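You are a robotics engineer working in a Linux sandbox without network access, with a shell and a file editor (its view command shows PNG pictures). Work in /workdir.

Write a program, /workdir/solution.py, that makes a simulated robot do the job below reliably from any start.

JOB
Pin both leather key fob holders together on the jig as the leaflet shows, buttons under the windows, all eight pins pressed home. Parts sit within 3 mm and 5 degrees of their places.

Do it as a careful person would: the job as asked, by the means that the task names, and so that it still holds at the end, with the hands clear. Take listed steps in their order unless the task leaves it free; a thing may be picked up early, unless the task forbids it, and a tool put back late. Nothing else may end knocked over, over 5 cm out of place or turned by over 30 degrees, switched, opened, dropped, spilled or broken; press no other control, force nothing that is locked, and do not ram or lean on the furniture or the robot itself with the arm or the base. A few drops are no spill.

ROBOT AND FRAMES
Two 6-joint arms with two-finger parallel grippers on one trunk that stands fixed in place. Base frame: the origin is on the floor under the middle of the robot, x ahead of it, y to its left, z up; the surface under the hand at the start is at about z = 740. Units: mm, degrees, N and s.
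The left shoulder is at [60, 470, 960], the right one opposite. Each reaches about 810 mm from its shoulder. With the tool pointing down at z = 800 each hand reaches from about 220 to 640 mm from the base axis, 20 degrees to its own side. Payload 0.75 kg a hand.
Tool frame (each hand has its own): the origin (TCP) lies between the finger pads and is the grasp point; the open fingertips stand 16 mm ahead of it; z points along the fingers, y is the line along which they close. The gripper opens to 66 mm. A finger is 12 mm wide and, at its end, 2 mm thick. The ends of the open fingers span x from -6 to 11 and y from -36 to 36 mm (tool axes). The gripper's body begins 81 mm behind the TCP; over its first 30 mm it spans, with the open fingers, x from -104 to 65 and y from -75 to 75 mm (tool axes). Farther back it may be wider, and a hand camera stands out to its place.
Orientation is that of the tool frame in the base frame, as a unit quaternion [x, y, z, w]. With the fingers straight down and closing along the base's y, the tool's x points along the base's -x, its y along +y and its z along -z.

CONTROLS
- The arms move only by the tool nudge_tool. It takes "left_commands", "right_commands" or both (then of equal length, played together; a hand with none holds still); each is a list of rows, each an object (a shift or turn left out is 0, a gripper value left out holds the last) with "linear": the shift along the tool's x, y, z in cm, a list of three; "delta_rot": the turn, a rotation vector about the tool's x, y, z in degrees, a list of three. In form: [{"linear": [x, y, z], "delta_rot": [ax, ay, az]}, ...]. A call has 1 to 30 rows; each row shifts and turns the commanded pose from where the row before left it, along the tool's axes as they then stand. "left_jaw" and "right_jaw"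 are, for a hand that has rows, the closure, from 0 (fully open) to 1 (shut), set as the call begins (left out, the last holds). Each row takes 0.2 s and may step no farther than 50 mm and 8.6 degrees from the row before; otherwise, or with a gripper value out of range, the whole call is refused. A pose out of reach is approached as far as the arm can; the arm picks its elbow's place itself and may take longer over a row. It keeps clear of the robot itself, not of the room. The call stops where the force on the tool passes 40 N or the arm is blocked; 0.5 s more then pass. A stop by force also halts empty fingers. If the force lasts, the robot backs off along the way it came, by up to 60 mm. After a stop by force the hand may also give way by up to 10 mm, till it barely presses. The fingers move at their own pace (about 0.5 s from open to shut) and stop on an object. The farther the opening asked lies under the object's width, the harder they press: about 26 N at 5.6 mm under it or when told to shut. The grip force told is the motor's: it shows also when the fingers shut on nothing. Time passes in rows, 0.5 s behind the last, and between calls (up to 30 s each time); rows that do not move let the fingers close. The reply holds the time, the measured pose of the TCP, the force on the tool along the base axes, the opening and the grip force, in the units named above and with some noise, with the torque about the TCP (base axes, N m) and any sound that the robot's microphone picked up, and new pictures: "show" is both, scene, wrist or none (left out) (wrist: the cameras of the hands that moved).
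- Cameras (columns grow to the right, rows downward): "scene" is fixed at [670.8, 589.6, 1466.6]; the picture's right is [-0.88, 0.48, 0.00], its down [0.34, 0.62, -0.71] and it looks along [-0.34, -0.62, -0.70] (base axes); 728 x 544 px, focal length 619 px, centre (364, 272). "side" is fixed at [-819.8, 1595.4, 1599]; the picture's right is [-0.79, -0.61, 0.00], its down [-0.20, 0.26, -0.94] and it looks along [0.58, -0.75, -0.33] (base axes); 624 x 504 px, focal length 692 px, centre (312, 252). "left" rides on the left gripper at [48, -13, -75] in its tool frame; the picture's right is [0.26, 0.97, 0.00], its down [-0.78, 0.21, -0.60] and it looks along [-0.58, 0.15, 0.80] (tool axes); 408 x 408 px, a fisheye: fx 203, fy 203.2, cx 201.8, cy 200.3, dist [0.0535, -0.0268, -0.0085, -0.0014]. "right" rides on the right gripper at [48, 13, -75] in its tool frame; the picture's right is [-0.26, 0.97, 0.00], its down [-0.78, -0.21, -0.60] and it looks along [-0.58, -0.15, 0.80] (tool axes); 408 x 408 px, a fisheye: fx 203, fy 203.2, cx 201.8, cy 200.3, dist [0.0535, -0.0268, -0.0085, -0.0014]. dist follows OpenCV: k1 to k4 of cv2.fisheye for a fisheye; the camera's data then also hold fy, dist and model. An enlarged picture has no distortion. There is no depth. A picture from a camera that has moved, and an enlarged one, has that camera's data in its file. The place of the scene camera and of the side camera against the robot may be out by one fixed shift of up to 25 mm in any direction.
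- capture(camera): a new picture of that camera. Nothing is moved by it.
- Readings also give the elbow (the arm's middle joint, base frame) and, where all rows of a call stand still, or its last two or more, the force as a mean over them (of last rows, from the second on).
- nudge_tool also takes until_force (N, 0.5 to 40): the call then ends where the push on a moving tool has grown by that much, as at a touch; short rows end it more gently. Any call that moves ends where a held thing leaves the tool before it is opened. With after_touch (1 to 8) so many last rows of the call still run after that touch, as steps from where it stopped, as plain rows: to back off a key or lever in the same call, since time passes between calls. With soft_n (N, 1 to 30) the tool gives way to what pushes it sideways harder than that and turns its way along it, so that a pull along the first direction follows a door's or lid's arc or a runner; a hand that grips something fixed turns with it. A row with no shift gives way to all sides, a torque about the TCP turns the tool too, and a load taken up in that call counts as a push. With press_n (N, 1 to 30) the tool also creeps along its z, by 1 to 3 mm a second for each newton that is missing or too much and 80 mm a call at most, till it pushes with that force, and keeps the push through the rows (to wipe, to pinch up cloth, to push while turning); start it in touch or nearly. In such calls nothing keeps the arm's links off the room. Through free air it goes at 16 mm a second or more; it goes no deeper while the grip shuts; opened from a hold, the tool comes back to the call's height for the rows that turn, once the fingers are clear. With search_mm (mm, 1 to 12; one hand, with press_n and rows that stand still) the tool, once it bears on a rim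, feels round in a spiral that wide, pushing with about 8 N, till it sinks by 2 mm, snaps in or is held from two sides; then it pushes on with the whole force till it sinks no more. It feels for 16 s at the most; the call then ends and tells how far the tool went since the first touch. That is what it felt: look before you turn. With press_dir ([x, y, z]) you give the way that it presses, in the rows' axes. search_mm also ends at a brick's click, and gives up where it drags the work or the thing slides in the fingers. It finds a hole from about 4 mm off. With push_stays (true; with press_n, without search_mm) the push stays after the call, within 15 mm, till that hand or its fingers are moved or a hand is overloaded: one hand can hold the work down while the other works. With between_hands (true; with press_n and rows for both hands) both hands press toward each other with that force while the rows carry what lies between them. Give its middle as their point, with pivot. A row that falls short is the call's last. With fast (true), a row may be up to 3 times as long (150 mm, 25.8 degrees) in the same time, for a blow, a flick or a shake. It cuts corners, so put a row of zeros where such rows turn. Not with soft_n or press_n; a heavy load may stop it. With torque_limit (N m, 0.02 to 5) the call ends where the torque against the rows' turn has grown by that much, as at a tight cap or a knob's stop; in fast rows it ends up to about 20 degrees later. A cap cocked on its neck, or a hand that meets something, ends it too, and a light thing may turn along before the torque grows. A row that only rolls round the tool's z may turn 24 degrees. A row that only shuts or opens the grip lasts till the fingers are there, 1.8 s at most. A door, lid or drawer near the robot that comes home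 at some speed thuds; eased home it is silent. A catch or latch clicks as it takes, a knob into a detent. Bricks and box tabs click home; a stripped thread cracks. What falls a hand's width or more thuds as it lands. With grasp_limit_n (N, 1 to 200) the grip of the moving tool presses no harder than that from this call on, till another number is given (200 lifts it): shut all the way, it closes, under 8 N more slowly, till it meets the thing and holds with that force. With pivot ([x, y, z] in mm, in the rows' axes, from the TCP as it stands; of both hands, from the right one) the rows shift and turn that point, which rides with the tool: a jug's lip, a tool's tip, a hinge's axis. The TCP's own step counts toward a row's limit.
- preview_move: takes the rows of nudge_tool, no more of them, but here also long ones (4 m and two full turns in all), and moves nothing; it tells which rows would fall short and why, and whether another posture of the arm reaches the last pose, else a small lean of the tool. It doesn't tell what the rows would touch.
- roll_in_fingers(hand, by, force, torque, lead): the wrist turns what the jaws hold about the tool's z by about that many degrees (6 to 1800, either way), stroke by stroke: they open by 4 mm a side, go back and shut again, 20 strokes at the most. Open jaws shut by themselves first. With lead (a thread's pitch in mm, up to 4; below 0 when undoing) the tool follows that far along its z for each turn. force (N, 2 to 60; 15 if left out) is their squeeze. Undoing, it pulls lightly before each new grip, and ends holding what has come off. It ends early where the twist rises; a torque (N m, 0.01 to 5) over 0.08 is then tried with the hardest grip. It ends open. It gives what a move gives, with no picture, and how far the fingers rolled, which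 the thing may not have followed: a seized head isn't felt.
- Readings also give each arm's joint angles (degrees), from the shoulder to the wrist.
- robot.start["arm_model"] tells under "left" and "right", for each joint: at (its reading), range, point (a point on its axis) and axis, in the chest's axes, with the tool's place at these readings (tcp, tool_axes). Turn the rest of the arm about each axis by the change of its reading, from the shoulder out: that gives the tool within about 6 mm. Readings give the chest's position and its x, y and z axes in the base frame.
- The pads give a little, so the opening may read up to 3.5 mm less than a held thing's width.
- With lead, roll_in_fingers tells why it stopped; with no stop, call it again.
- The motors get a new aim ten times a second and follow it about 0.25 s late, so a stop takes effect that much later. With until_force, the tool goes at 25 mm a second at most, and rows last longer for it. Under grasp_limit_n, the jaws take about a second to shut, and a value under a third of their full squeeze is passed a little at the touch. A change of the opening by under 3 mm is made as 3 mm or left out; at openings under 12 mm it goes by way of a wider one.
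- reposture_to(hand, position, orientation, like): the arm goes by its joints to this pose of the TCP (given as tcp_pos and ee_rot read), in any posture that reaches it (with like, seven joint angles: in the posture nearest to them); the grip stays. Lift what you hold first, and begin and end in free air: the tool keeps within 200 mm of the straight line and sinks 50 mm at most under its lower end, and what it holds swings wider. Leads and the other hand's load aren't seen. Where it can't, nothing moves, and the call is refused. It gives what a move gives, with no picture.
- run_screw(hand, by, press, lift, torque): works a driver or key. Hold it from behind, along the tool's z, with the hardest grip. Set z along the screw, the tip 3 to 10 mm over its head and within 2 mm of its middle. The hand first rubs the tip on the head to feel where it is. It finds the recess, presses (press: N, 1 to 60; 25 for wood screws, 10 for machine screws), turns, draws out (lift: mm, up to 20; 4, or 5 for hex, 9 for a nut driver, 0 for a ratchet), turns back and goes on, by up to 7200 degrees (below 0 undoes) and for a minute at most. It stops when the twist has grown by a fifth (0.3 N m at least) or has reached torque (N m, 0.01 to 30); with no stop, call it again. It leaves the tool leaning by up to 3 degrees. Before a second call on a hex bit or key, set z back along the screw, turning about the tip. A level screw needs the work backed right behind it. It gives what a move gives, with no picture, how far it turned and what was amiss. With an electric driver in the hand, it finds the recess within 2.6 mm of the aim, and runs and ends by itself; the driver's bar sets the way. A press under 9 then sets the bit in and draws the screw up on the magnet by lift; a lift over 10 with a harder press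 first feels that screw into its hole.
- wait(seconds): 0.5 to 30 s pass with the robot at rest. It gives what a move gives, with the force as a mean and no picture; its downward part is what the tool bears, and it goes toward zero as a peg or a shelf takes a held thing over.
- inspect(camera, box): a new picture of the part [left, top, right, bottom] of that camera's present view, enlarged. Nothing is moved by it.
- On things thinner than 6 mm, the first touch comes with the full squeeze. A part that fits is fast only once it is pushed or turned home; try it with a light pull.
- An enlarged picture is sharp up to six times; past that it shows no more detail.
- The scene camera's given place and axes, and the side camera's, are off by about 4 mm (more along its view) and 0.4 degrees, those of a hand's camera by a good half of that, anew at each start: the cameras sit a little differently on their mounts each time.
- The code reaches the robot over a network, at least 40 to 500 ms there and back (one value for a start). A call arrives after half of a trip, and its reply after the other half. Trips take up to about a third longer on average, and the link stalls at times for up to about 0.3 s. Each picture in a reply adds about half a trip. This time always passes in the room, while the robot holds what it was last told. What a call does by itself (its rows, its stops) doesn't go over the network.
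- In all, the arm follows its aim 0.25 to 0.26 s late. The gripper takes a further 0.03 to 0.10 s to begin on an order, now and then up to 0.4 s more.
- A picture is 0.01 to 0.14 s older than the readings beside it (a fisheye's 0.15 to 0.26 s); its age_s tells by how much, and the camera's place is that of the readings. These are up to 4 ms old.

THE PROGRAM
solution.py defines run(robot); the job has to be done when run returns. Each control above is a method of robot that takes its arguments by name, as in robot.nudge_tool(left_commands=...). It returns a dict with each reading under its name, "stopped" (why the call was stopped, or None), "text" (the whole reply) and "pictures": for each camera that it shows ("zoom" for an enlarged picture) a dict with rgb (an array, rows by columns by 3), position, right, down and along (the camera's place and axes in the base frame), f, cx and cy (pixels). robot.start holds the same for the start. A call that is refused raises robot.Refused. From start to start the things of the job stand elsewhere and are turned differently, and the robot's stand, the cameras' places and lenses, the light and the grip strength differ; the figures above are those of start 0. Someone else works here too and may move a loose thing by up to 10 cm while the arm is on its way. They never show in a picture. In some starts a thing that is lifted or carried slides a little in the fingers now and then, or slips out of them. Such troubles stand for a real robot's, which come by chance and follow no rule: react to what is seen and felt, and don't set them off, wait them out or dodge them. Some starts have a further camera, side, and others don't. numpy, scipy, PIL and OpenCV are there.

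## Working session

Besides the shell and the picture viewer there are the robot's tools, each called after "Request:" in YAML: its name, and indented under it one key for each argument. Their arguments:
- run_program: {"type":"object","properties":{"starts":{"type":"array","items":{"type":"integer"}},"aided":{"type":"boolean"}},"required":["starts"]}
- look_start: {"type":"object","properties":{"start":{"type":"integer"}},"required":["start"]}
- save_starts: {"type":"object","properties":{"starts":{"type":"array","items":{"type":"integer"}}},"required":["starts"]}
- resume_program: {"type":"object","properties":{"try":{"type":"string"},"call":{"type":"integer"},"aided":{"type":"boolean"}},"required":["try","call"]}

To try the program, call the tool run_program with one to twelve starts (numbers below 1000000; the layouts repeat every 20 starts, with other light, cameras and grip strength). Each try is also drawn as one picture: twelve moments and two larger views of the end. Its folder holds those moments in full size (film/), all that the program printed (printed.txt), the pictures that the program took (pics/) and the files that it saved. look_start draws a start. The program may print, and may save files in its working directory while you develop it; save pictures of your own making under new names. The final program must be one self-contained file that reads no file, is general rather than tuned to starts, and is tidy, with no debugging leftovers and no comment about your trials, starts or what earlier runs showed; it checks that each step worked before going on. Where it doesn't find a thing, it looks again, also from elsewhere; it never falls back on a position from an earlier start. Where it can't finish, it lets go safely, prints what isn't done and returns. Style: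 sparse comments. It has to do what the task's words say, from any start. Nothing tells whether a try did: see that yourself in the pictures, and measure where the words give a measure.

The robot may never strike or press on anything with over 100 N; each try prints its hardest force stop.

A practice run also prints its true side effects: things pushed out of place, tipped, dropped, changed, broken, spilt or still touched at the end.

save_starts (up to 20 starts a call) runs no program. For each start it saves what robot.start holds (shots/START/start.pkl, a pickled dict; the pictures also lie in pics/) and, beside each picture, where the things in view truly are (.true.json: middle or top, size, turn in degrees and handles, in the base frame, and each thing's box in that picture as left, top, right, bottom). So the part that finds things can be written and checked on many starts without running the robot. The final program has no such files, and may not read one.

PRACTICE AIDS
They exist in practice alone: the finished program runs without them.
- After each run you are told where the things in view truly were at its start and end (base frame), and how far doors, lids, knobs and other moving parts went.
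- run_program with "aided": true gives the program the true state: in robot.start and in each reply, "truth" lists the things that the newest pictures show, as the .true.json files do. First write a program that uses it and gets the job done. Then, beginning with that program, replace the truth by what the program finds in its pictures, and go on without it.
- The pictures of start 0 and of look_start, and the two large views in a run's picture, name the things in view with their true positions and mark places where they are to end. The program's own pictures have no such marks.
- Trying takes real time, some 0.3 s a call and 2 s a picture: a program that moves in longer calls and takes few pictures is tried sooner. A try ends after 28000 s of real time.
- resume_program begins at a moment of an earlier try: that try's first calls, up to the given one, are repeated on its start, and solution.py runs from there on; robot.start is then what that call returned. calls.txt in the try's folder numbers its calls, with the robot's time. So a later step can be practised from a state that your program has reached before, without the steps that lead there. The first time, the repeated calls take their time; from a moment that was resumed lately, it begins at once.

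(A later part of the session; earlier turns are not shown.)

```bash
cd /workdir; ls; wc -l src/*.py dev/hooks.py; cat dev/mk.sh; cat dev/hooks.py
```

```text
dev
pics
runs
shots
solution.py
src
start0
   115 src/a_geom.py
   301 src/b_model.py
   281 src/c_vision.py
   348 src/d_arm.py
   264 src/e_bench.py
   263 src/f_plan.py
   469 src/g_job.py
   180 dev/hooks.py
  2221 total
#!/bin/bash
# build solution.py from the src modules plus an experiment
cd /workdir; cat src/[a-${UPTO:-z}]_*.py "$@" > solution.py; python -c "import ast;ast.parse(open('solution.py').read())"


# ==== dev hooks
import pickle, time, traceback, functools
np.set_printoptions(precision=2,suppress=True,linewidth=220)
_out=open('dbg.txt','w'); _n=[0]; JOB=[None]; _calls=[0]; _t=[0]; _pic=[None]; _last=[None]
def P(*a): print('[%d]'%_calls[0],*[round(float(x),2) if isinstance(x,(float,np.floating)) else x for x in a],file=_out,flush=True)
def overlay(v,bodies,scene,spacing=3):
    e=Edges(v,bodies,scene,3,spacing); im=v.rgb.astype(np.uint8).copy()
    if len(e):
        ok=((e.peaks>0.25)&(np.abs(e.places)<1.5)).any(1)
        for p,o in zip(e.uv,ok): cv2.circle(im,(int(round((p[0]-.5)*16)),int(round((p[1]-.5)*16))),11,(0,255,255) if o else (255,0,0),-1,cv2.LINE_AA,4)
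    return im
def save(tag,v,bodies,scene):
    _n[0]+=1; f='o%03d_%s.jpg'%(_n[0],tag); cv2.imwrite(f,overlay(v,bodies,scene+[b for b in bodies if b not in scene])[...,::-1]); return f
def rel(b):
    M=inv(JOB[0].bench.board.pose)@b.pose
    if b.kind=='pin': return '%s at %s head %.0f pitch %.1f'%(b,M[:3,3].round(1),np.degrees(np.arctan2(-M[1,2],-M[0,2])),np.degrees(np.arcsin(-np.clip(M[2,2],-1,1))))
    return '%s at %s rot %s'%(b,M[:3,3].round(1),turn_of(M[:3,:3]).round(1))
def describe(T):
    z=T[:3,2]; return 'head %.0f tilt %.0f camz %.1f yz %.1f'%(np.degrees(np.arctan2(z[1],z[0])),np.degrees(np.arccos(-z[2])),T[2,0],T[2,1])
def sh(): return '%.2f/%d'%(_last[0].share,_last[0].count)
def hook(cls,name):
    def deco(f):
        old=getattr(cls,name); setattr(cls,name,lambda *a,**k:f(old,*a,**k)); return f
    return deco
_fit=fit
def fit(*a,**k):
    _last[0]=_fit(*a,**k); return _last[0]
class Spy:
    def __init__(s,r): s.r=r; s.start=r.start; s.Refused=r.Refused; s.truth=r.start.get('truth')
    def __getattr__(s,n):
        def f(**k):
            r=getattr(s.r,n)(**k); _calls[0]+=1; _t[0]=r.get('t',_t[0])
            if r.get('truth'): s.truth=r['truth']
            extra=[l for l in r['text'].split('\n') if not l.startswith(('left','right','chest','t:','stops so far')) and n in ('nudge_tool','wait')]
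            if extra or r.get('stopped'): P('  !!',r.get('stopped'),extra)
            return r
        return f
@hook(Bench,'register')
def _(old,self,arm,views,marks,*a):
    T=arm.pose; r=old(self,arm,views,marks,*a); g=gap_between(T,arm.pose)
    P('    reg' if r else '    REGFAIL',arm.side,g,sh(),save('reg',views[0],marks,self.bodies(arm)) if not r or np.abs(g[:3]).max()>2.5 else ''); return r
@hook(Bench,'picture')
def _(old,self,arm,around=None):
    _pic[0]=old(self,arm,around); return _pic[0]
@hook(Bench,'measure_fingers')
def _(old,self,arm):
    c=arm.camera
    try: old(self,arm)
    finally: P('fingers',gap_between(c,arm.camera),sh(),save('fing',_pic[0],arm.fingers,self.bodies(arm)))
@hook(Bench,'confirm')
def _(old,self,arm,body,place,wide):
    ok=old(self,arm,body,place,wide); sc=self.bodies(arm)
    r=fit_body([_pic[0]],body,sc,spread_of(.001,.001),1) if ok else Fit()
    P(' confirm',ok,rel(body) if ok else '%s %s'%(body,place[:3,3]-self.board.at),'%.2f/%d'%(r.share,r.count),save('conf',_pic[0],[body] if ok else [self.board],sc)); return ok
@hook(Bench,'measure_hold')
def _(old,self,arm,views):
    h=arm.hold; r=old(self,arm,views)
    P('    hold' if r else '    HOLDFAIL',gap_between(h,arm.hold),sh(),'gap',arm.gap,save('hold',views[-1],[arm.held]+self.fixed,self.bodies(arm)) if not r or arm.held.kind!='pin' or not JOB[0].leg.last else ''); return r
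@hook(Bench,'sharpen')
def _(old,self,arm,views,marks):
    T=arm.pose; old(self,arm,views,marks); P('    sharp',gap_between(T,arm.pose),sh())
@hook(Bench,'refit')
def _(old,self,arm,views,body,*a):
    r=old(self,arm,views,body,*a); _fits.append('%.2f/%d'%(r[0].share,r[0].count)); return r
_fits=[]
@hook(Bench,'spy')
def _(old,self,arm,body,*a):
    M=body.pose; del _fits[:]; r=old(self,arm,body,*a)
    P('    spy' if r else '    SPYFAIL',gap_between(M,body.pose),_fits,save('spy',_pic[0],[body]+arm.fingers,self.bodies(arm))); return r
@hook(Bench,'track')
def _(old,self,arm,views,body):
    M=body.pose; r=old(self,arm,views,body)
    P('    track' if r else '    TRACKFAIL',gap_between(M,body.pose),'off',gap_between(self.place_of(body.kind,body.side),body.pose),sh(),save('track',views[-1],[arm.held,body]+self.fixed,self.bodies(arm))); return r
@hook(Arm,'home_in')
def _(old,self,point,goal,*a,**k):
    m=apply(self.pose,point)-goal; n=_calls[0]; r=old(self,point,goal,*a,**k); P('    home_in',m,'->',apply(self.pose,point)-goal,_calls[0]-n,'calls',r); return r
@hook(Arm,'sink')
def _(old,self,point,goal,*a):
    m=apply(self.pose,point)-goal; n=_calls[0]; r=old(self,point,goal,*a); P('    sink',a,m,'->',apply(self.pose,point)-goal,_calls[0]-n,'calls'); return r
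@hook(Arm,'trim')
def _(old,self,point,goal,w,o=0,push=None):
    old(self,point,goal,w,o,push)
    if _pushing[0] is not None: P('      push',push,apply(self.pose,point)-_pushing[0][0],'dF',(force_of(self)-_pushing[0][1]).round())
    elif push: P('      trim',push,apply(self.pose,point)-goal)
def force_of(a): return np.array(a.reply.get(a.side+'_mean force',a.reply[a.side+'_ft_force']),float)
_pushing=[None]
@hook(Job,'push')
def _(old,self,arm,point,goal,*a):
    _pushing[0]=(goal,force_of(arm))
    try: r=old(self,arm,point,goal,*a)
    finally: _pushing[0]=None
    P('  PUSHED',r); return r
@hook(Job,'steer')
def _(old,self,arm,*a):
    T,pts=old(self,arm,*a); P('   steered',np.array(arm.miss(T,pts)),gap_between(T,arm.pose)[3:]); return T,pts
@hook(Arm,'set_jaws')
def _(old,self,o,**k):
    r=old(self,o,**k); P('    jaws',o,self.gap,self.reply[self.side+'_gripper_force']); return r
@hook(Job,'pick')
def _(old,self,L):
    P('PICK',L.arm.side,rel(L.body),describe(L.source@L.grasp.tools),'w',L.grasp.width,'open',L.grasp.opening,'cost',L.cost,'last',L.last); return old(self,L)
@hook(Job,'set_down')
def _(old,self,L):
    P('STOP',L.body,(L.place[:3,3]-self.bench.board.at).round(),describe(L.place@inv(L.arm.hold))); return old(self,L)
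@hook(Job,'lay')
def _(old,self,L):
    P('LAY',L.body,describe(L.place@inv(L.arm.hold))); return old(self,L)
@hook(Job,'insert')
def _(old,self,L,hole):
    P('INSERT',hole,self.tries[hole],describe(L.place@inv(L.arm.hold))); _pic[0]=None
    try: old(self,L,hole)
    finally:
        if not L.arm.held: P('RESULT pin',L.body.at-self.home_of(hole)[:3,3],'lean',lean_of(L.body.pose),sh(),save('pin',_pic[0],[L.body],self.bench.bodies(L.arm)))
@hook(Job,'seated')
def _(old,self,arm,body):
    try: return old(self,arm,body)
    finally: P('RESULT',body,gap_between(self.bench.place_of(body.kind,body.side),body.pose),sh(),save('result',_pic[0],[body,self.bench.jig],self.bench.bodies(arm)))
@hook(Job,'press')
def _(old,self,hole):
    P('PRESS',hole); old(self,hole)
@hook(Job,'drag')
def _(old,self,bodies):
    P('DRAG',[rel(b) for b in bodies])
    try: old(self,bodies)
    finally: P('DRAGGED',[rel(b) for b in bodies],self.active.side,describe(self.active.pose))
@hook(Job,'rise')
def _(old,self,arm,*a,**k):
    if np.any(k.get('aside',0)): P('  WAYOUT',k['aside'])
    old(self,arm,*a,**k)
@hook(Job,'hover')
def _(old,self,arm,*a):
    P('  hover',arm.side,np.round(a)); old(self,arm,*a)
@hook(Job,'attempt')
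def _(old,self,*a):
    snapshot(self); return old(self,*a)
_print=print
def print(*a,**k):
    if 'file' not in k: P('TROUBLE' if a[0].startswith(('Trying','Giving')) else 'SAYS',*a)
    _print(*a,**k)
_run=run
_Job=Job
def run(robot):
    global Job
    t=time.process_time()
    if 'STATE' in globals():
        job=restore(robot,STATE); job.survey=lambda:None
    else: job=JOB[0]=_Job(Spy(robot))
    Job=lambda r:job
    try: _run(job.robot)
    except Exception: P('FAILED',traceback.format_exc())
    for a in job.bench.arms: P('friction',a.friction.x)
    P('END cpu',time.process_time()-t,'t',_t[0])
def snapshot(job):
    b=job.bench; ix=b.loose.index
    st=dict(call=_calls[0],fixed=[x.pose for x in b.fixed],leaflet=b.leaflet.pose,platform=b.platform.pose,
      loose=[(x.kind,x.side,x.pose) for x in b.loose],active=b.arms.index(job.active) if job.active else None,
      pinned={h:ix(p) for h,p in job.pinned.items()},laid=[ix(x) for x in job.laid],
      more={k:getattr(job,k) for k in ('pressed','tries','lost_at','doubted','in_vain','setbacks')},leg=job.leg and (float(job.leg.grasp.opening),job.leg.last),
      arms=[dict(x=a.calibration.x,P=a.calibration.P,camera=a.camera,friction=dict(a.friction.__dict__),command=a.command,chain=dict(a.chain.__dict__),
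                 lens={k:v for k,v in a.lens.__dict__.items() if k!='rgb'},held=ix(a.held) if a.held else None,hold=a.hold,snags=a.snags,posture=a.calibration.posture) for a in b.arms])
    pickle.dump(st,open('ck%04d.pkl'%_calls[0],'wb'))
def restore(robot,st):
    spy=Spy(robot); start=dict(robot.start); _calls[0]=st['call']
    dummy=dict(rgb=np.zeros((408,408,3)),f=200,cx=200,cy=200,right=[1,0,0],down=[0,1,0],along=[0,0,1],position=[0,0,0])
    start['pictures']={'left':dummy,'right':dummy}; spy.start=start
    job=JOB[0]=_Job(spy); b=job.bench
    for x,M in zip(b.fixed,st['fixed']): x.pose=M
    b.leaflet.pose,b.platform.pose,b.loose=st['leaflet'],st['platform'],[]
    for k,s,M in st['loose']:
        x=Body('pin',b.pin_shape,M,s) if k=='pin' else b.parts[k,s]; x.pose=M; b.loose.append(x)
    for a,d in zip(b.arms,st['arms']):
        a.chain.__dict__.update(d['chain']); a.lens.__dict__.update(d['lens']); a.note(start); a.snags=d['snags']; a.calibration.posture=d['posture']
        a.calibration.x,a.calibration.P,a.camera,a.command,a.hold=d['x'],d['P'],d['camera'],d['command'],d['hold']; a.friction.__dict__.update(d['friction'] if 'gearing' in d['friction'] else {})
        a.held=None if d['held'] is None else b.loose[d['held']]
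    job.active=None if st['active'] is None else b.arms[st['active']]
    job.pinned={h:b.loose[i] for h,i in st.get('pinned',{}).items()}; job.laid={b.loose[i] for i in st['laid']}; job.__dict__.update(st['more'])
    if st['leg']: job.leg=Leg(0,job.active,job.active.held,Grasps(pose(),0,st['leg'][0],0),None,None,st['leg'][1])
    return job
```

```bash
cd /workdir; cat src/g_job.py
```

```text
# ---------------------------------------------------------------- the job

# For each part: how high over its place it is lined up, and how far aside it may be let go and may lie.
FITS = {"plain shell": (7, 1.4, 1.6), "remote": (8, 1.1, 3.5), "welt": (11, 0.8, 1.3), "window shell": (9, 1.1, 2.0)}
HOVER = 14
TIP = np.array([0, 0, PIN_TIP])
CORNERS = [(x, y, 0) for x, y in HOLES]
SNAP = 4.5  # the last of a pin's way, which takes a firm push
FEED = PIN_COLLAR - PIN_TIP - SNAP
LOOKOUTS = [(-100, 190), (-100, 0), (110, 0), (110, 190), (110, 360), (-100, 380), (0, 100), (-190, 300), (0, 480)]


class Job:
    def __init__(self, robot):
        self.robot, self.bench = robot, Bench(robot)
        self.active, self.leg, self.setbacks = None, None, 0
        self.laid, self.pinned, self.pressed = set(), {}, set()
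        self.tries = {(side, x, y): 0 for x, y in HOLES for side in (1, -1)}
        self.lost_at, self.doubted, self.in_vain = None, None, []

    # ---- looking about

    def park(self, arm):
        q = arm.chain.inverse(pose([340, arm.sign * 470, 1010], tool_axes(0, 10, -90 * arm.sign)))
        travel(self.bench, arm, q)

    def use(self, arm):
        """One arm works at a time; the other waits at its side."""
        if self.active not in (None, arm):
            self.park(self.active)
        self.active = arm

    def hover(self, arm, x, y, height=1000):
        """Puts the camera over a place on the board, looking down, as nearly as the arm reaches."""
        self.use(arm)
        eye = apply(self.bench.board.pose, [x, y, height])
        out = eye[:2] - arm.chain.shoulder[:2]
        for short in range(0, 400, 20):
            R = tool_axes(math.degrees(math.atan2(out[1], out[0])) + 35 * arm.sign, 35, 180)
            q = arm.calibration.joints_for(pose(eye - np.r_[short * unit(out), 0] - R @ arm.camera[:3, 3], R))
            if arm.chain.room(q) > 8:
                break
        travel(self.bench, arm, q, opening=66)

    def survey(self):
        bench = self.bench
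        for arm in bench.arms:
            arm.follow([arm.chain.inverse(pose([340, arm.sign * 470, 1040], tool_axes(0, 10, -90 * arm.sign)))], opening=66)
        for camera in ("scene", "scene", "left", "right"):
            view = View(self.robot.capture(camera=camera)["pictures"][camera])
            if bench.find_kit(view):
                break
        else:
            raise Trouble("the kit was not found")
        bench.find_leaflet([view])
        for arm in bench.arms:
            self.get_bearings(arm)
            for x, y in ((0, 290), (0, 80), (-170, 80), (-170, 290)):
                self.hover(arm, x, arm.sign * y)
                bench.seek_missing(arm, bench.look(arm, insist=False)[0])
        bench.platform.pose = pose(np.mean([arm.calibration.x[18:21] for arm in bench.arms], axis=0))
        self.search()

    def get_bearings(self, arm):
        """Learns where the hand truly is, and how its camera sits."""
        for x, y in ((0, 290), (-40, 200), (20, 120)):
            try:
                self.hover(arm, x, arm.sign * y)
                self.bench.look(arm)
                return self.bench.measure_fingers(arm)
            except Trouble as trouble:
                print(f"Trying again: {trouble}.")
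        raise Trouble(f"the {arm.side} hand can't get its bearings")

    def search(self):
        """Looks for what is missing, round where it was last seen and then all over the bench."""
        bench = self.bench
        places = [(x, k * y, k) for k in (self.active.sign, -self.active.sign) for x, y in LOOKOUTS]
        if self.lost_at is not None:
            x, y, _ = apply(inv(bench.board.pose), self.lost_at)
            places = [(x + dx, y + dy, self.active.sign) for dx, dy in ((-20, 0), (-70, -70), (-70, 70), (60, 0))] + places
        for x, y, sign in places:
            if not bench.missing and len(bench.pins) == 8:
                break
            arm = bench.arms[sign < 0]
            self.hover(arm, x, y, 960)
            bench.seek_missing(arm, bench.look(arm, insist=False)[0])
        self.lost_at = None

    def forget(self, body):
        self.bench.loose.remove(body)
        self.laid.discard(body)
        self.lost_at = body.at

    def lose(self, body, why):
        self.forget(body)
        raise Trouble(f"the {body} {why}")

    # ---- steering

    def approach(self, arm, T, height, **options):
        arm.aim = T
        travel(self.bench, arm, arm.calibration.joints_for(shifted(T, height * UP)), **options)

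    def line_up(self, arm, T, points, gate, tolerance):
        """Brings points of the tool to gate mm over their places at T, always coming from above."""
        centre = np.mean(points, axis=0)
        for n in range(4):
            aside, above = arm.miss(T, points)
            if aside < tolerance + 0.12 * n and abs(above - gate) < 1.6:
                return
            turned = np.linalg.norm(gap_between(arm.pose, T)[3:] * [0.4, 0.4, 1])
            if above < gate + 1 + aside or turned > tolerance + 0.4:
                path = [arm.calibration.joints_for(shifted(arm.pose, 6 * UP))] * (above < gate + 2)
                path += [arm.calibration.joints_for(shifted(T, (gate + h) * UP)) for h in (21, 12)]
                if arm.follow(path, free=above > gate - 2):
                    raise Trouble(f"the {arm.side} hand met something")
            arm.sink(centre, apply(T, centre) + gate * UP)

    def steer(self, arm, see, gate, tolerance):
        """Lines the hand up till new pictures agree. see() gives its goal, and the points of it that matter."""
        for n in range(5):
            T, points = see()
            aside, above = arm.miss(T, points)
            if aside < tolerance + 0.3 + 0.15 * n and abs(above - gate) < 2.5:
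                return T, points
            self.line_up(arm, T, points, gate, tolerance)
        raise Trouble(f"the {arm.side} hand could not be lined up")

    def rise(self, arm, height=25, aside=np.zeros(3)):
        start = arm.pose
        way = [4 * UP, 4 * UP + aside] * aside.any() + [aside + h * UP for h in np.linspace(0, height, 4)[1:]]
        arm.follow([arm.calibration.joints_for(shifted(start, shift)) for shift in way], free=False)

    def push(self, arm, point, goal, limit, step=1.5):
        """Pushes the point down to goal, harder as it is held up, to the force that limit(height) allows.

        Returns how high over goal it got.
        """
        force, above = 0.0, (apply(arm.pose, point) - goal)[2]
        for _ in range(24):
            if above < 0.6 or force > limit(above):
                break
            arm.trim(point, goal + max(above - 2.5, -0.8) * UP, 0.9, 0.7, force)
            before, above = above, (apply(arm.pose, point) - goal)[2]
            if before - above < 0.9 and above >= 0.6:
                force += step + 0.15 * force
        for force in np.arange(force - 14, 2, -14).tolist() + [0] * (force > 2):
            arm.trim(point, goal + above * UP, 0.9, 0, force)
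        return above

    # ---- picking up and putting down

    def pick(self, leg):
        bench, arm, body, tool, opening = self.bench, leg.arm, leg.body, leg.grasp.tools, leg.grasp.opening
        self.use(arm)
        body.pose, terrain = leg.source, bench.terrain(body)
        gate = np.clip(1 - bench.terrain().clearance(arm, (body.pose @ tool)[None], opening, 4)[0], 5, 22)
        self.approach(arm, body.pose @ tool, gate + HOVER, opening=opening)

        def see():
            if not bench.spy(arm, body):
                self.lose(body, "is no longer where it was")
            if np.isinf(cheapest(arm, terrain, (body.pose @ tool)[None, None], opening, slack=3)[0][0]):
                raise Trouble(f"the {body} has shifted")
            return body.pose @ tool, [PAD + [0, k * opening / 3, 0] for k in (1, -1)]

        tolerance = min(0.25 * (opening - leg.grasp.width), 1.5)
        T, _ = self.steer(arm, see, gate, tolerance)
        arm.sink(PAD, apply(T, PAD) + 0.3 * UP, 0)
        arm.home_in(PAD, apply(T, PAD), min(tolerance, 1.2), 0.7, 0)
        arm.set_jaws(0)
        if abs(arm.gap + 1.5 - leg.grasp.width) > 3:
            arm.set_jaws(opening)
            raise Trouble(f"the fingers missed the {body}")
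        arm.held, arm.hold, self.leg, self.setbacks = body, inv(arm.pose) @ body.pose, leg, 0
        arm.hold[1, 3] = inv(tool)[1, 3]
        self.rise(arm, aside=way_out(bench, arm))

    def watch(self, leg, height, points, marks, aim=None):
        """Carries the held thing to a height over its place; returns a function that sees where the hand must go."""
        bench, arm, body = self.bench, leg.arm, leg.body
        self.approach(arm, leg.place @ inv(arm.hold), height + HOVER)
        terrain, sightings = bench.terrain(), []

        def see():
            views = bench.look(arm, lambda: np.vstack([corners_of(arm.riders()[-1], 4), marks]), insist=leg.last)
            sightings.append(bench.measure_hold(arm, views))
            if arm.gap < 3:
                raise Trouble(f"the {body} has slipped out of the fingers")
            if leg.last and not any(sightings[-2:]):
                raise Trouble(f"the {body} can't be made out in the fingers")
            if aim:
                aim(views)
            elif leg.last:
                bench.sharpen(arm, views, [b for b in bench.bodies() if b.kind != "pin"])
            T = leg.place @ inv(arm.hold)
            if np.isinf(cheapest(arm, terrain, T[None, None], self.leg.grasp.opening, slack=12 - 9 * leg.last)[0][0]):
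                raise Trouble(f"the {body} has slid in the fingers")
            return T, apply(arm.hold, points)
        return see

    def release(self, arm):
        arm.riders()
        arm.set_jaws(self.leg.grasp.opening)
        arm.held = None
        self.rise(arm)

    def set_down(self, leg):
        """Puts the held thing on a free place."""
        arm, body = leg.arm, leg.body
        T, (centre,) = self.watch(leg, 0, [(0, 0, 0)], corners_of(Body(body.kind, body.shape, leg.place), 4))()
        self.line_up(arm, T, [centre], 5, 3)
        arm.sink(centre, apply(T, centre) + 0.6 * UP, 0)
        self.release(arm)
        body.pose = shifted(body.pose, (leg.place[2, 3] - body.at[2]) * UP)

    def drag(self, bodies):
        """Rolls or draws one of these things into the open with the shut fingertips on its top."""
        bench = self.bench
        plans = [(plan_drag(bench, body, self.in_vain), body) for body in bodies]
        (cost, arm, tool, top, shift), body = min(plans, key=lambda p: p[0][0])
        if np.isinf(cost):
            self.lose(body, "is out of reach")
        self.use(arm)
        self.approach(arm, shifted(tool, top), 20, opening=40)
        start = body.at
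        if not bench.spy(arm, body):
            self.lose(body, "is no longer where it was")
        top, start, point, lead = top + body.at - start, body.at, inv(tool)[:3, 3], np.zeros(3)
        if can_roll(body) and tool[2, 2] < -0.92:
            point, lead = PAD, np.array([4 * tool[:3, 0] @ unit(shift), 0, 0])
        arm.set_jaws(0)
        self.line_up(arm, shifted(tool, top - apply(tool, point + lead)), [point + lead], 3, 1.2)
        for k in (0, 0, 0.33, 0.67, 1):
            arm.trim(point + (1 - 2 * k) * lead, top + k * shift, 1, 0, 2.5)
        self.rise(arm)
        arm.set_jaws(40)
        if not bench.spy(arm, body, 1.4 * shift):
            self.lose(body, "has got away")
        if math.dist(body.at, start) < 2.5:
            self.in_vain.append((start, shift))
            raise Trouble(f"the {body} did not budge")

    def bring(self, bodies, may_finish=True):
        """Takes one of these like things a step toward its goal; what is already in hand comes first."""
        bench, arm = self.bench, self.active
        if arm.held:
            may_finish = may_finish and arm.held in bodies and self.leg.last and self.setbacks < 5
            leg = Planner(bench, [arm.held], self.goal_of(arm.held)).go_on(arm, self.leg.grasp.opening, may_finish)
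            if leg is None:
                raise Trouble(f"there is no place for the {arm.held}")
        else:
            leg = Planner(bench, bodies, self.goal_of(bodies[0])).fetch(may_finish)
            if leg is None:
                return self.drag(bodies)
            self.pick(leg)
        if not leg.last:
            self.set_down(leg)
        elif leg.body.kind == "pin":
            self.insert(leg, self.next_hole())
        else:
            self.lay(leg)

    # ---- stacking the parts

    def goal_of(self, body):
        if body.kind == "pin":
            return shifted(self.home_of(self.next_hole()), SNAP * UP)
        return self.bench.place_of(body.kind, body.side)

    def lay(self, leg):
        arm, body = leg.arm, leg.body
        gate, tolerance, _ = FITS[body.kind]
        see = self.watch(leg, gate, CORNERS, corners_of(Body(body.kind, body.shape, leg.place), 4))
        T, points = self.steer(arm, see, gate, 1.0)
        centre = np.mean(points, axis=0)
        for n in range(4):
            self.push(arm, centre, apply(T, centre) + 0.7 * UP, lambda left: 2)
            aside, above = arm.miss(T, points)
            if n == 3 or (aside < tolerance + 0.15 * n and above < 2.2):
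                break
            self.line_up(arm, T, points, gate, 1.0)
            if above >= 2.2:
                T, points = self.steer(arm, see, gate, 0.8)
                centre = np.mean(points, axis=0)
        self.release(arm)
        body.pose = shifted(body.pose, (leg.place[2, 3] - body.at[2]) * UP)
        if not self.seated(arm, body):
            raise Trouble(f"the {body} does not sit right")
        self.laid.add(body)

    def seated(self, arm, body):
        """Measures whether a part sits on the jig as it should."""
        bench, before = self.bench, body.pose
        views = bench.look(arm, corners_of(body, 6), body)
        bench.sharpen(arm, views, bench.fixed)
        for shift, angle in ((1.5, 2), (5, 8)):
            if sure(fit_body(views, body, bench.bodies(arm), spread_of(shift, angle), 4), 0.6, 100):
                break
            body.pose = before
        else:
            self.lose(body, "is not where it was put")
        off = apply(body.pose, CORNERS) - apply(self.goal_of(body), CORNERS)
        level = off[:, 2].mean() < 1.2 and lean_of(body.pose) < 3.5 if body.kind == "remote" else off[:, 2].max() < 2
        return level and np.hypot(off[:, 0], off[:, 1]).max() < FITS[body.kind][2]

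    def check_stack(self, side):
        """Goes through a stack from the top, and takes off what does not sit right."""
        bench, arm = self.bench, self.bench.arms[side < 0]
        nest = bench.place_of("plain shell", side)[:3, 3]
        stack = [b for b in bench.parts.values() if b.side == side and b in bench.loose and math.dist(b.at, nest) < 45]
        for body in sorted(stack, key=lambda b: -LAYERS[b.kind])[:1]:
            if body not in self.laid or self.active.held:
                return self.bring([body], False)
            self.hover(arm, -40, side * NEST_Y, 930)
            if not self.seated(arm, body):
                return self.laid.remove(body)
        self.doubted = None

    # ---- pinning

    def next_hole(self):
        return min(self.tries, key=lambda hole: (hole in self.pinned, self.tries[hole] // 6))

    def home_of(self, hole):
        side, x, y = hole
        return self.bench.place_of("window shell", side) @ pose([x, y, FLANGE - PIN_COLLAR])

    def insert(self, leg, hole):
        """Feeds the held pin into its hole with a light push, and lets go once it is through the leather."""
        bench, arm, pin, home, side = self.bench, leg.arm, leg.body, self.home_of(hole), hole[0]
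        shell, n = bench.parts["window shell", side], self.tries[hole]
        unpinned = all(other[0] != side for other in self.pinned)
        self.tries[hole] += 1

        def mouth_of(kind):
            return np.r_[apply(bench.parts[kind, side].pose, [*hole[1:], 0])[:2], home[2, 3] + PIN_COLLAR]

        def aim(views):
            bench.sharpen(arm, views, bench.fixed)
            seen = bench.track(arm, views, shell)
            if unpinned and (not seen or math.dist(mouth_of("window shell")[:2], home[:2, 3]) > 5):
                self.doubted = side if self.setbacks else None
                raise Trouble(f"the {shell} is not where it was laid")
            leg.place = pose([*mouth_of("window shell")[:2], leg.place[2, 3]], leg.place[:3, :3])

        see = self.watch(leg, FEED + 3.5, [TIP], mouth_of("window shell") + box((-16, 16), (-16, 16), [0]), aim)
        _, (tip,) = self.steer(arm, see, FEED + 3.5, 0.7)
        plain, welt, window = map(mouth_of, ("plain shell", "welt", "window shell"))
        if self.push(arm, tip, window - 1.6 * UP, lambda left: 2) > 1.2:
            raise Trouble("the pin missed its hole")
        middle = 0.3 * plain + 0.7 * welt + np.clip(0.4 * (window - welt), -0.4, 0.4)
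        middle += 0.7 * (n > 1) * rot_z(137 * n)[:, 0]
        if math.dist(middle, window) > 1:
            arm.trim(tip, middle - 1.8 * UP, 0.9, 0.7, 0)
        above = self.push(arm, tip, middle - FEED * UP, lambda left: 5.5 if left > 10.5 else 10.5 if left > 4.5 else 7.5)
        if above > 4.5:
            self.doubted = side if unpinned and n % 4 == 3 else None
            raise Trouble(f"the pin was held up {FEED - above:.0f} mm into its hole")
        self.release(arm)
        pin.pose = spun_like(shifted(home, (SNAP + max(above, 0)) * UP), pin.pose)
        views = bench.look(arm, corners_of(pin, 10), pin)
        result = fit_body(views, pin, bench.bodies(arm), spread_of([0.5, 0.5, 3], [2, 2, 0.01]), 4, middle)
        if not sure(result, 0.42, 25) or math.dist(apply(pin.pose, TIP)[:2], home[:2, 3]) > 2.8:
            self.lose(pin, "does not stand in its hole")
        self.pinned[hole] = pin

    def press(self, hole):
        """Presses a pin home with the shut fingertips."""
        bench, pin, home = self.bench, self.pinned[hole], self.home_of(hole)
        end = apply(home, PIN_TOP * UP)
        top = end + (pin.at - home[:3, 3])[2] * UP
        _, arm, tool = best_touch(bench, bench.terrain(pin), [end], [180])
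        self.use(arm)
        point = inv(tool)[:3, 3]
        self.approach(arm, shifted(tool, top), HOVER, opening=0)
        bench.look(arm)
        self.line_up(arm, shifted(tool, top), [point], 2, 1.1)
        arm.sounds.clear()
        above = self.push(arm, point, end - 3 * UP, lambda left: 0 if "snap" in arm.sounds and left < 5 else 36, 3) - 3
        self.rise(arm)
        if above > 1.8:
            pin.pose = shifted(home, above * UP)
            raise Trouble(f"a pin stands {above:.0f} mm proud")
        pin.pose = home
        if above < -2.2 and "snap" not in arm.sounds:
            self.lose(self.pinned.pop(hole), "is not in its hole")
        self.pressed.add(hole)

    # ---- the leaflet's steps

    def attempt(self, step, *what):
        """Takes a step; after one that went wrong, gets clear and notes whether the hand has lost its load."""
        try:
            if self.lost_at is not None and not self.active.held:
                return self.search()
            step(*what)
        except Trouble as trouble:
            print(f"Trying again: {trouble}.")
            arm, self.setbacks = self.active, self.setbacks + 1
            arm.snags += [] if arm.aim is None else [arm.aim]
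            arm.note(self.robot.wait(seconds=0.5))
            if arm.held and arm.gap < 3:
                self.forget(arm.riders()[-1])
                arm.held = None
            self.rise(arm, 20)
        self.active.aim = None

    def advance(self):
        bench = self.bench
        due = [bench.parts[kind, side] for kind in LAYERS for side in (1, -1) if bench.parts[kind, side] not in self.laid]
        if self.doubted:
            return self.check_stack(self.doubted)
        if not due and len(self.pinned) == 8:
            return self.press(min(self.pinned.keys() - self.pressed))
        at_hand = [body for body in due[:1] or bench.pins if body in bench.loose and body not in self.pinned.values()]
        if at_hand or self.active.held:
            self.bring(at_hand)
        else:
            self.search()

    @property
    def progress(self):
        return len(self.laid) + len(self.pinned) + len(self.pressed)

    def work(self):
        self.survey()
        for _ in range(8):
            pins = [pin for pin in self.bench.pins if boxed_in(self.bench, pin)]
            if not pins and self.lost_at is None:
                break
            self.attempt(self.bring, pins, False)
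        best = idle = 0
        while len(self.pressed) < 8 and idle < 20:
            self.attempt(self.advance)
            best, idle = max(best, self.progress), 0 if self.progress > best else idle + 1

    def finish(self):
        """Puts down whatever is still held, presses the pins that stand, and takes the hands away."""
        arm = self.active
        if arm is None:
            return
        for _ in range(3):
            if arm.held:
                self.attempt(self.bring, [], False)
        if arm.held:
            self.release(arm)
        self.lost_at = None
        for hole in sorted(self.pinned.keys() - self.pressed):
            self.attempt(self.press, hole)
        self.park(self.active)

    def report(self):
        undone = [f"the {body} is not on the jig" for body in self.bench.parts.values() if body not in self.laid]
        undone += [f"{8 - len(self.pressed)} of the eight pins are not pressed home"] * (len(self.pressed) < 8)
        print("Not done: " + "; ".join(undone) + "." if undone else "Both holders are pinned, all eight pins home.")


def run(robot):
    job = Job(robot)
    for stage in (job.work, job.finish):
        try:
            stage()
        except (Trouble, robot.Refused) as trouble:
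            print(f"Giving up: {trouble}.")
    job.report()
```

```bash
cd /workdir; cat src/d_arm.py
```

```text
# ---------------------------------------------------------------- the arms

class Trouble(Exception):
    """A step did not work out; it may be tried again."""


def hinge(axis, angles):
    """Turns about the x (0), y (1) or z (2) axis, for any number of angles."""
    c, s = np.cos(np.radians(angles)), np.sin(np.radians(angles))
    i, j = (axis + 1) % 3, (axis + 2) % 3
    R = np.zeros(np.shape(angles) + (3, 3))
    R[..., axis, axis], R[..., i, i], R[..., j, j], R[..., i, j], R[..., j, i] = 1, c, c, -s, s
    return R


class Chain:
    """An arm's kinematics. Its angles are zero with the arm stretched straight up."""

    def __init__(self, start, side):
        model = start["arm_model"][side]
        P = np.array(model["point"]) + start["chest position"]
        upper = P[3] - P[1]
        self.shoulder = P[1]
        self.lengths = [np.linalg.norm(upper), np.linalg.norm(P[5] - P[3]), math.dist(model["tcp"], model["point"][5])]
        sign = math.copysign(1, model["axis"][0][2])
        crank = math.degrees(math.atan2(math.hypot(*upper[:2]), upper[2])) - model["at"][1]
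        self.signs, self.zeros = np.array([sign, 1, 1, sign, 1, sign]), np.array([0, crank, -crank, 0, 0, 0])
        self.low, self.high = (np.delete(model["range"], 2, 0) + self.zeros[:, None]).T
        self.low[2], self.low[4] = 14, 6

    def settle(self, angles, M):
        """The joint angles that agree best with the rounded readings of both the joints and the tool."""
        q = np.delete(angles, 2) * self.signs + self.zeros
        J = self.jacobian(q)
        return q + np.linalg.solve(J.T @ J + 1.2 * np.eye(6), J.T @ gap_between(self.forward(q), M))

    def links(self, q):
        """The tool's pose, and each joint's axis and a point on it."""
        R, p, axes, points = np.eye(3), self.shoulder, [], []
        for k, (axis, length) in enumerate(zip((2, 1, 1, 2, 1, 2), (0, *self.lengths[:2], 0, self.lengths[2], 0))):
            R = R @ hinge(axis, q[..., k])
            axes.append(R[..., axis])
            points.append(p + 0 * R[..., 2])
            p = p + R[..., 2] * length
        return pose(p, R), np.stack(axes, -2), np.stack(points, -2)

    def forward(self, q):
        return self.links(q)[0]

    def jacobian(self, q):
        M, axes, points = self.links(q)
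        return np.hstack([np.radians(np.cross(axes, M[:3, 3] - points)), axes]).T

    def levers(self, q):
        """How the hand's weight loads each joint."""
        M, axes, points = self.links(q)
        weight = M[..., :3, :] @ [-25, 0, -110, 1]
        return np.cross(weight[..., None, :] - points, axes)[..., 2] / [500, 500, 300, 100, 100, 100]

    def inverse(self, M):
        a, b, c = self.lengths
        w = M[..., :3, 3] - M[..., :3, 2] * c - self.shoulder
        d = np.minimum(np.linalg.norm(w, axis=-1), a + b - 1e-6)
        heading = np.degrees(np.arctan2(w[..., 1], w[..., 0]))
        slope = np.degrees(np.arctan2(np.hypot(w[..., 0], w[..., 1]), w[..., 2]))
        upper = slope - np.degrees(np.arccos((a * a + d * d - b * b) / (2 * a * d)))
        fore = slope + np.degrees(np.arccos((b * b + d * d - a * a) / (2 * b * d)))
        W = np.swapaxes(hinge(2, heading) @ hinge(1, fore), -1, -2) @ M[..., :3, :3]
        wrist = [np.arctan2(W[..., 1, 2], W[..., 0, 2]), np.arccos(np.clip(W[..., 2, 2], -1, 1)),
                 np.arctan2(W[..., 2, 1], -W[..., 2, 0])]
        return np.stack([heading, upper, fore - upper, *np.degrees(wrist)], -1)

    def room(self, q):
        """Degrees to the nearest limit, a straight elbow or wrist included."""
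        return np.minimum(q - self.low, self.high - q).min(-1)


class Calibration:
    """Where the tool truly is at given joint readings, learnt from the pictures by a Kalman filter.

    The state: a passing and a lasting offset of each joint, its sag, the shoulder's place, the tool's mount.
    """
    SPREAD = np.r_[0.1, 0.1, 0.1, 0.25, 0.2, 0.25, 1.5, 1.5, 1.5, 2, 2, 2, 0.01, 1.5, 1.5, 1.5, 1.5, 0.5,
                   20, 20, 5, 1.5, 1.5, 1.5, 0.4, 0.4, 0.4]

    def __init__(self, chain):
        self.chain, self.x, self.P = chain, np.zeros(len(self.SPREAD)), np.diag(self.SPREAD ** 2)
        self.posture = np.zeros(6)

    def offsets(self, q):
        return self.x[:6] + self.x[6:12] + self.x[12:18] * self.chain.levers(q)

    def true_pose(self, q):
        M = self.chain.forward(q + self.offsets(q))
        return pose(self.x[18:21]) @ M @ twist(self.x[21:], np.zeros(3))

    def joints_for(self, T):
        true = self.chain.inverse(pose(-self.x[18:21]) @ T @ inv(twist(self.x[21:], np.zeros(3))))
        q = true - self.offsets(true - self.offsets(true))
        q[..., 2] *= true[..., 2] > 8
        return q

    def slopes(self, q):
        J, R = self.chain.jacobian(q + self.offsets(q)), self.true_pose(q)[:3, :3]
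        return np.hstack([J, J, J * self.chain.levers(q), np.eye(6, 3), np.kron(np.eye(2), R)])

    def spread(self, q):
        H = self.slopes(q)
        return np.linalg.cholesky(H @ self.P @ H.T + 1e-6 * np.eye(6))

    def age(self, q):
        """The passing offsets fade with the distance from the posture in which they were learnt."""
        keep, self.posture = math.exp(-np.abs(q - self.posture) @ [8, 8, 6, 3, 3, 1.5] / 150), q
        self.x[:6] *= keep
        self.P[:6] *= keep
        self.P[:, :6] *= keep
        self.P[:6, :6] += np.diag(self.SPREAD[:6] ** 2) * (1 - keep ** 2)

    def doubt(self, factor):
        self.P[:6, :6] += np.diag((factor * self.SPREAD[:6]) ** 2)

    def learn(self, q, seen, information):
        floor = np.diag([0.1, 0.1, 0.1, 0.04, 0.04, 0.04]) ** 2
        H = self.slopes(q)
        S = H @ self.P @ H.T
        for _ in range(2):
            self.x += self.P @ H.T @ np.linalg.solve(S + 1e-5 * np.eye(6), gap_between(self.true_pose(q), seen))
        noise = np.linalg.inv(information + 1e-6 * np.eye(6)) + floor
        self.P -= self.P @ H.T @ np.linalg.solve(S + noise, H @ self.P)
        self.P = (self.P + self.P.T) / 2


class Friction:
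    """Each joint rests a little off its command (sag), and follows it only beyond a dead band (play).

    Each move misses its aim by a new small shift, and each turn leaves a small error till the next.
    A Kalman filter learns the sags, the plays and that error.
    """
    STIFFNESS = np.array([3000, 4700, 3900, 2700, 2700, 2700])  # N mm for each degree
    SHIFT_ERROR, TURN_ERROR = np.array([0.22, 0.22, 0.4]), 0.25

    def __init__(self):
        self.x = np.array([0, 0.4, -0.1, 0, 0, 0, 0.15, 0.85, 0.43, 0.16, 0.18, 0.17, 0, 0, 0])
        self.P = np.diag(np.r_[0.05, 0.2, 0.15, 0.08, 0.15, 0.05, 0.25 * self.x[6:12], 0, 0, 0] ** 2)
        self.gearing = np.zeros((6, 6))

    def response(self, q, command, x=None):
        x = self.x if x is None else x
        pull, play = command + x[..., :6] + x[..., 12:] @ self.gearing[:, 3:].T - q, np.abs(x[..., 6:12])
        return pull - 0.95 * np.clip(pull, -play, play)

    def lag(self, way):
        return self.x[:6] - 0.95 * way * self.x[6:12]

    def samples(self, n, rng):
        """States that may be the true one, and the errors of joint angles that a move may bring."""
        z = rng.standard_normal((n // 2, 18))
        z = np.vstack([z, -z]) / np.sqrt(np.mean(z ** 2, 0))
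        x = self.x + z[:, :15] @ np.linalg.cholesky(self.P + 1e-9 * np.eye(15)).T
        return x, (self.SHIFT_ERROR * z[:, 15:]) @ self.gearing[:, :3].T

    def age(self, jacobian, travel, turned):
        self.gearing = np.linalg.inv(jacobian)
        drift = np.array([0.2, 1, 1, 0.6, 0.6, 0.2, 0.2, 1, 0.6, 0.3, 0.3, 0.2, 0, 0, 0])
        self.P += np.diag(drift ** 2) * (1e-5 + min(4e-5 * travel, 0.004))
        if turned:
            self.x[12:], self.P[12:], self.P[:, 12:] = 0, 0, 0
            self.P[12:, 12:] = self.TURN_ERROR ** 2 * np.eye(3)

    def learn(self, q, command, moved):
        """Learns from the joints that have moved from q, or should have."""
        expected = self.response(q, command)
        way = np.sign(expected + moved)
        least = 0.05 * self.x[6:12] + 0.04
        H = np.hstack([np.eye(6), -0.95 * np.diag(way), self.gearing[:, 3:]])
        noise = (self.gearing[:, :3] * self.SHIFT_ERROR ** 2) @ self.gearing[:, :3].T
        noise += np.diag(np.where(way * moved > least, 0.03, np.where(way * expected > least, 0.07, 100)) ** 2)
        gain = self.P @ H.T @ np.linalg.inv(H @ self.P @ H.T + noise)
        self.x += gain @ np.clip(q + moved - command - H @ self.x, -1.5, 1.5)
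        self.x[6:12] = np.clip(self.x[6:12], 0.05, 1.4)
        self.P -= gain @ H @ self.P


class Arm:
    """Moves are planned in joint angles and sent as rows, with each joint's friction allowed for."""

    def __init__(self, robot, side):
        self.robot, self.side, self.sign = robot, side, 1 if side == "left" else -1
        self.chain = Chain(robot.start, side)
        self.calibration = Calibration(self.chain)
        self.friction = Friction()
        self.sounds = set()
        self.note(robot.start)
        self.command = self.chain.inverse(self.read)
        self.lens = View(robot.start["pictures"][side])
        self.camera = inv(self.read) @ self.lens.read
        self.fingers = [Body("finger", finger_shape(k), pose(), k) for k in (1, -1)]
        self.palm = Body("palm", palm_shape(self.sign), pose())
        self.held, self.hold = None, None
        self.aim, self.snags = None, []  # the pose being made for, and those at which something went wrong

    def note(self, reply):
        def get(name):
            return np.array(reply[f"{self.side}_{name}"], float)
        self.reply, self.gap = reply, float(get("finger_gap"))
        self.sounds.update(re.findall(r"\w+", " ".join(re.findall(r"heard:.*", reply.get("text", "")))))
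        self.read = pose(get("tcp_pos"), Rotation.from_quat(get("ee_rot")).as_matrix())
        self.q = self.chain.settle(get("joint angles"), self.read)

    @property
    def pose(self):
        return self.calibration.true_pose(self.q)

    def riders(self):
        """The hand's own parts and what it holds, each put where it now is."""
        T = self.palm.pose = self.pose
        for finger in self.fingers:
            finger.pose = T @ pose([0, finger.side * self.gap / 2, 0])
        if self.held:
            self.held.pose = T @ self.hold
        return self.fingers + [self.palm] + [self.held] * bool(self.held)

    def send(self, waypoints, still=0, opening=None, **options):
        """Commands these joint angles, a row each. Returns why the arm stopped early, or None."""
        rows, M = [], self.chain.forward(self.command)
        for q in waypoints:
            step = inv(M) @ self.chain.forward(q)
            shift, turned = step[:3, 3].round(1), turn_of(step[:3, :3]).round(2)
            rows.append({"linear": (shift / 10).tolist(), "delta_rot": turned.tolist()})
            M = M @ pose(shift, turn(turned))
        command = self.chain.inverse(M)
        self.friction.age(self.chain.jacobian(command), np.abs(command - self.command).sum(),
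                          any(any(row["delta_rot"]) for row in rows))
        rows += [{"linear": [0, 0, 0]}] * still
        if opening is not None:
            options[f"{self.side}_jaw"] = float(np.clip(1 - opening / 66, 0, 1))
        for k in range(0, len(rows), 30):
            self.note(self.robot.nudge_tool(**{f"{self.side}_commands": rows[k:k + 30]}, **options))
            if self.reply["stopped"]:
                self.command = self.q.copy()
                return self.reply["stopped"]
        self.command = command
        return None

    def line(self, a, b, step):
        """Joint angles from a to b, close enough for one row each."""
        for n in range(1 + int(np.abs(b - a).max() / 9), 200):
            points = np.linspace(a, b, n + 1)
            M = self.chain.forward(points)
            turned = Rotation.from_matrix(M[1:, :3, :3] @ np.swapaxes(M[:-1, :3, :3], 1, 2)).magnitude()
            if np.linalg.norm(np.diff(M[:, :3, 3], axis=0), axis=1).max() < step and np.degrees(turned.max()) < 8:
                break
        return list(points[1:])

    def follow(self, path, step=40, free=True, **options):
        """Goes through these joint angles; free says that nothing will be touched."""
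        waypoints, q, command = [], self.q, self.command
        for goal in path:
            before, moving = q, np.abs(goal - q) > 0.05
            lag = np.where(moving, self.friction.lag(np.sign(goal - q)), q - command)
            if np.abs(goal - q).max() > 0.5 and np.abs(q - lag - command).max() > 0.5:
                waypoints += 2 * waypoints[-1:] + self.line(command, q - lag, 45)  # dwell, then take up the play
                command = q - lag
            waypoints += self.line(command, goal - lag, step)
            q, command = goal, goal - lag
        stopped = self.send(waypoints, **options)
        if free and not stopped:
            self.friction.learn(before, self.command, self.q - before)
        return stopped

    def straight(self, T):
        """Joint angles along the straight way to a true pose."""
        here = self.pose
        way = gap_between(here, T)
        n = int(max(np.linalg.norm(way[:3]) / 25, np.linalg.norm(way[3:]) / 10)) + 1
        return [self.calibration.joints_for(twist(way * k / n, here[:3, 3]) @ here) for k in range(1, n + 1)]

    def move(self, T, **options):
        return self.follow(self.straight(T), **options)

    def slide(self, shift, step=5, **options):
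        """Shifts the command without turning it, which the arm follows more exactly than any turn."""
        M, n = self.chain.forward(self.command), int(np.linalg.norm(shift) / step) + 1
        return self.send([self.chain.inverse(shifted(M, np.multiply(shift, k / n))) for k in range(1, n + 1)], **options)

    def trim(self, point, goal, weight, onward=0.0, push=None):
        """Brings a point given in tool axes to goal by the slide that is expected to miss least.

        A miss in height counts by weight, and the swerve that a further descent would begin with by
        onward. Where there may be a touch, push is its force, and the slide is kept short.
        """
        T, q, friction = self.pose, self.q, self.friction
        J = self.chain.jacobian(q + self.calibration.offsets(q))
        at_point = J[:3] + np.radians(np.cross(J[3:].T, T[:3, :3] @ point)).T
        per_shift = np.linalg.inv(self.chain.jacobian(self.command))[:, :3]
        loaded = self.command + np.degrees(at_point[2]) * (push or 0) / friction.STIFFNESS
        wanted, rng = goal - apply(T, point), np.random.default_rng(0)
        shift, (states, errors) = wanted, friction.samples(20, rng)
        thrift = 0.001 if push is None else 0.03 / (1 + push) ** 2
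        for width in (8, 4, 2, 1, 0.4, 0.15):
            tries = shift + np.vstack([np.zeros(3), width * rng.standard_normal((150, 3))])
            command = loaded + (tries @ per_shift.T)[:, None]
            moved = friction.response(q, command + errors, states)
            further = friction.response(q + moved, command - 3 * per_shift[:, 2], states)
            misses = (moved @ at_point.T - wanted) * [1, 1, weight], onward * (further @ at_point.T + 3 * UP) * [1, 1, 0.3]
            cost = sum(np.sum(miss ** 2, 2).mean(1) for miss in misses) + thrift * np.sum((tries - wanted) ** 2, 1)
            shift = tries[np.argmin(cost)]
        if self.slide(shift, 5, still=1 if push is None else 3):
            raise Trouble(f"the {self.side} hand met something")
        if push is None:
            friction.learn(q, self.command, self.q - q)

    def sink(self, point, goal, push=None):
        """Lowers the point to goal without turning back, steering as it goes."""
        known = copy.deepcopy(self.friction)
        for _ in range(7 if push is None else 5):
            above = (apply(self.pose, point) - goal)[2]
            if above < 0.8:
                break
            self.trim(point, goal + max(0.6 * above - 1.2, 0) * UP, 0.5 if above > 3 else 0.8, 0.7, push)
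            if push is None and self.chain.jacobian(self.q)[2] @ known.response(self.q, self.command) < -5:
                self.friction = known
                raise Trouble(f"the {self.side} hand was held up")

    def home_in(self, point, goal, tolerance, slack, push=None):
        """Trims till the point is at goal, within slack mm in height. Returns whether it got there."""
        for _ in range(10):
            miss = apply(self.pose, point) - goal
            level = abs(miss[2]) < slack
            if level and np.abs(miss[:2]).max() < tolerance:
                return True
            self.trim(point, goal, 0.35 if level else 1.2, 0, push)
        return False

    def miss(self, T, points):
        """How far some points of the tool are off their places at pose T: aside at worst, and above."""
        off = apply(self.pose, points) - apply(T, points)
        return np.hypot(off[:, 0], off[:, 1]).max(), off[:, 2].mean()

    def set_jaws(self, opening, **options):
        return self.send([], 4, opening, **options)


def tool_axes(heading, tilt, roll=0.0):
    """Fingers down, leaning toward heading by tilt; with no roll the camera trails on the low side."""
    return hinge(2, heading) @ hinge(1, 180 - np.asarray(tilt, float)) @ hinge(2, roll)
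```

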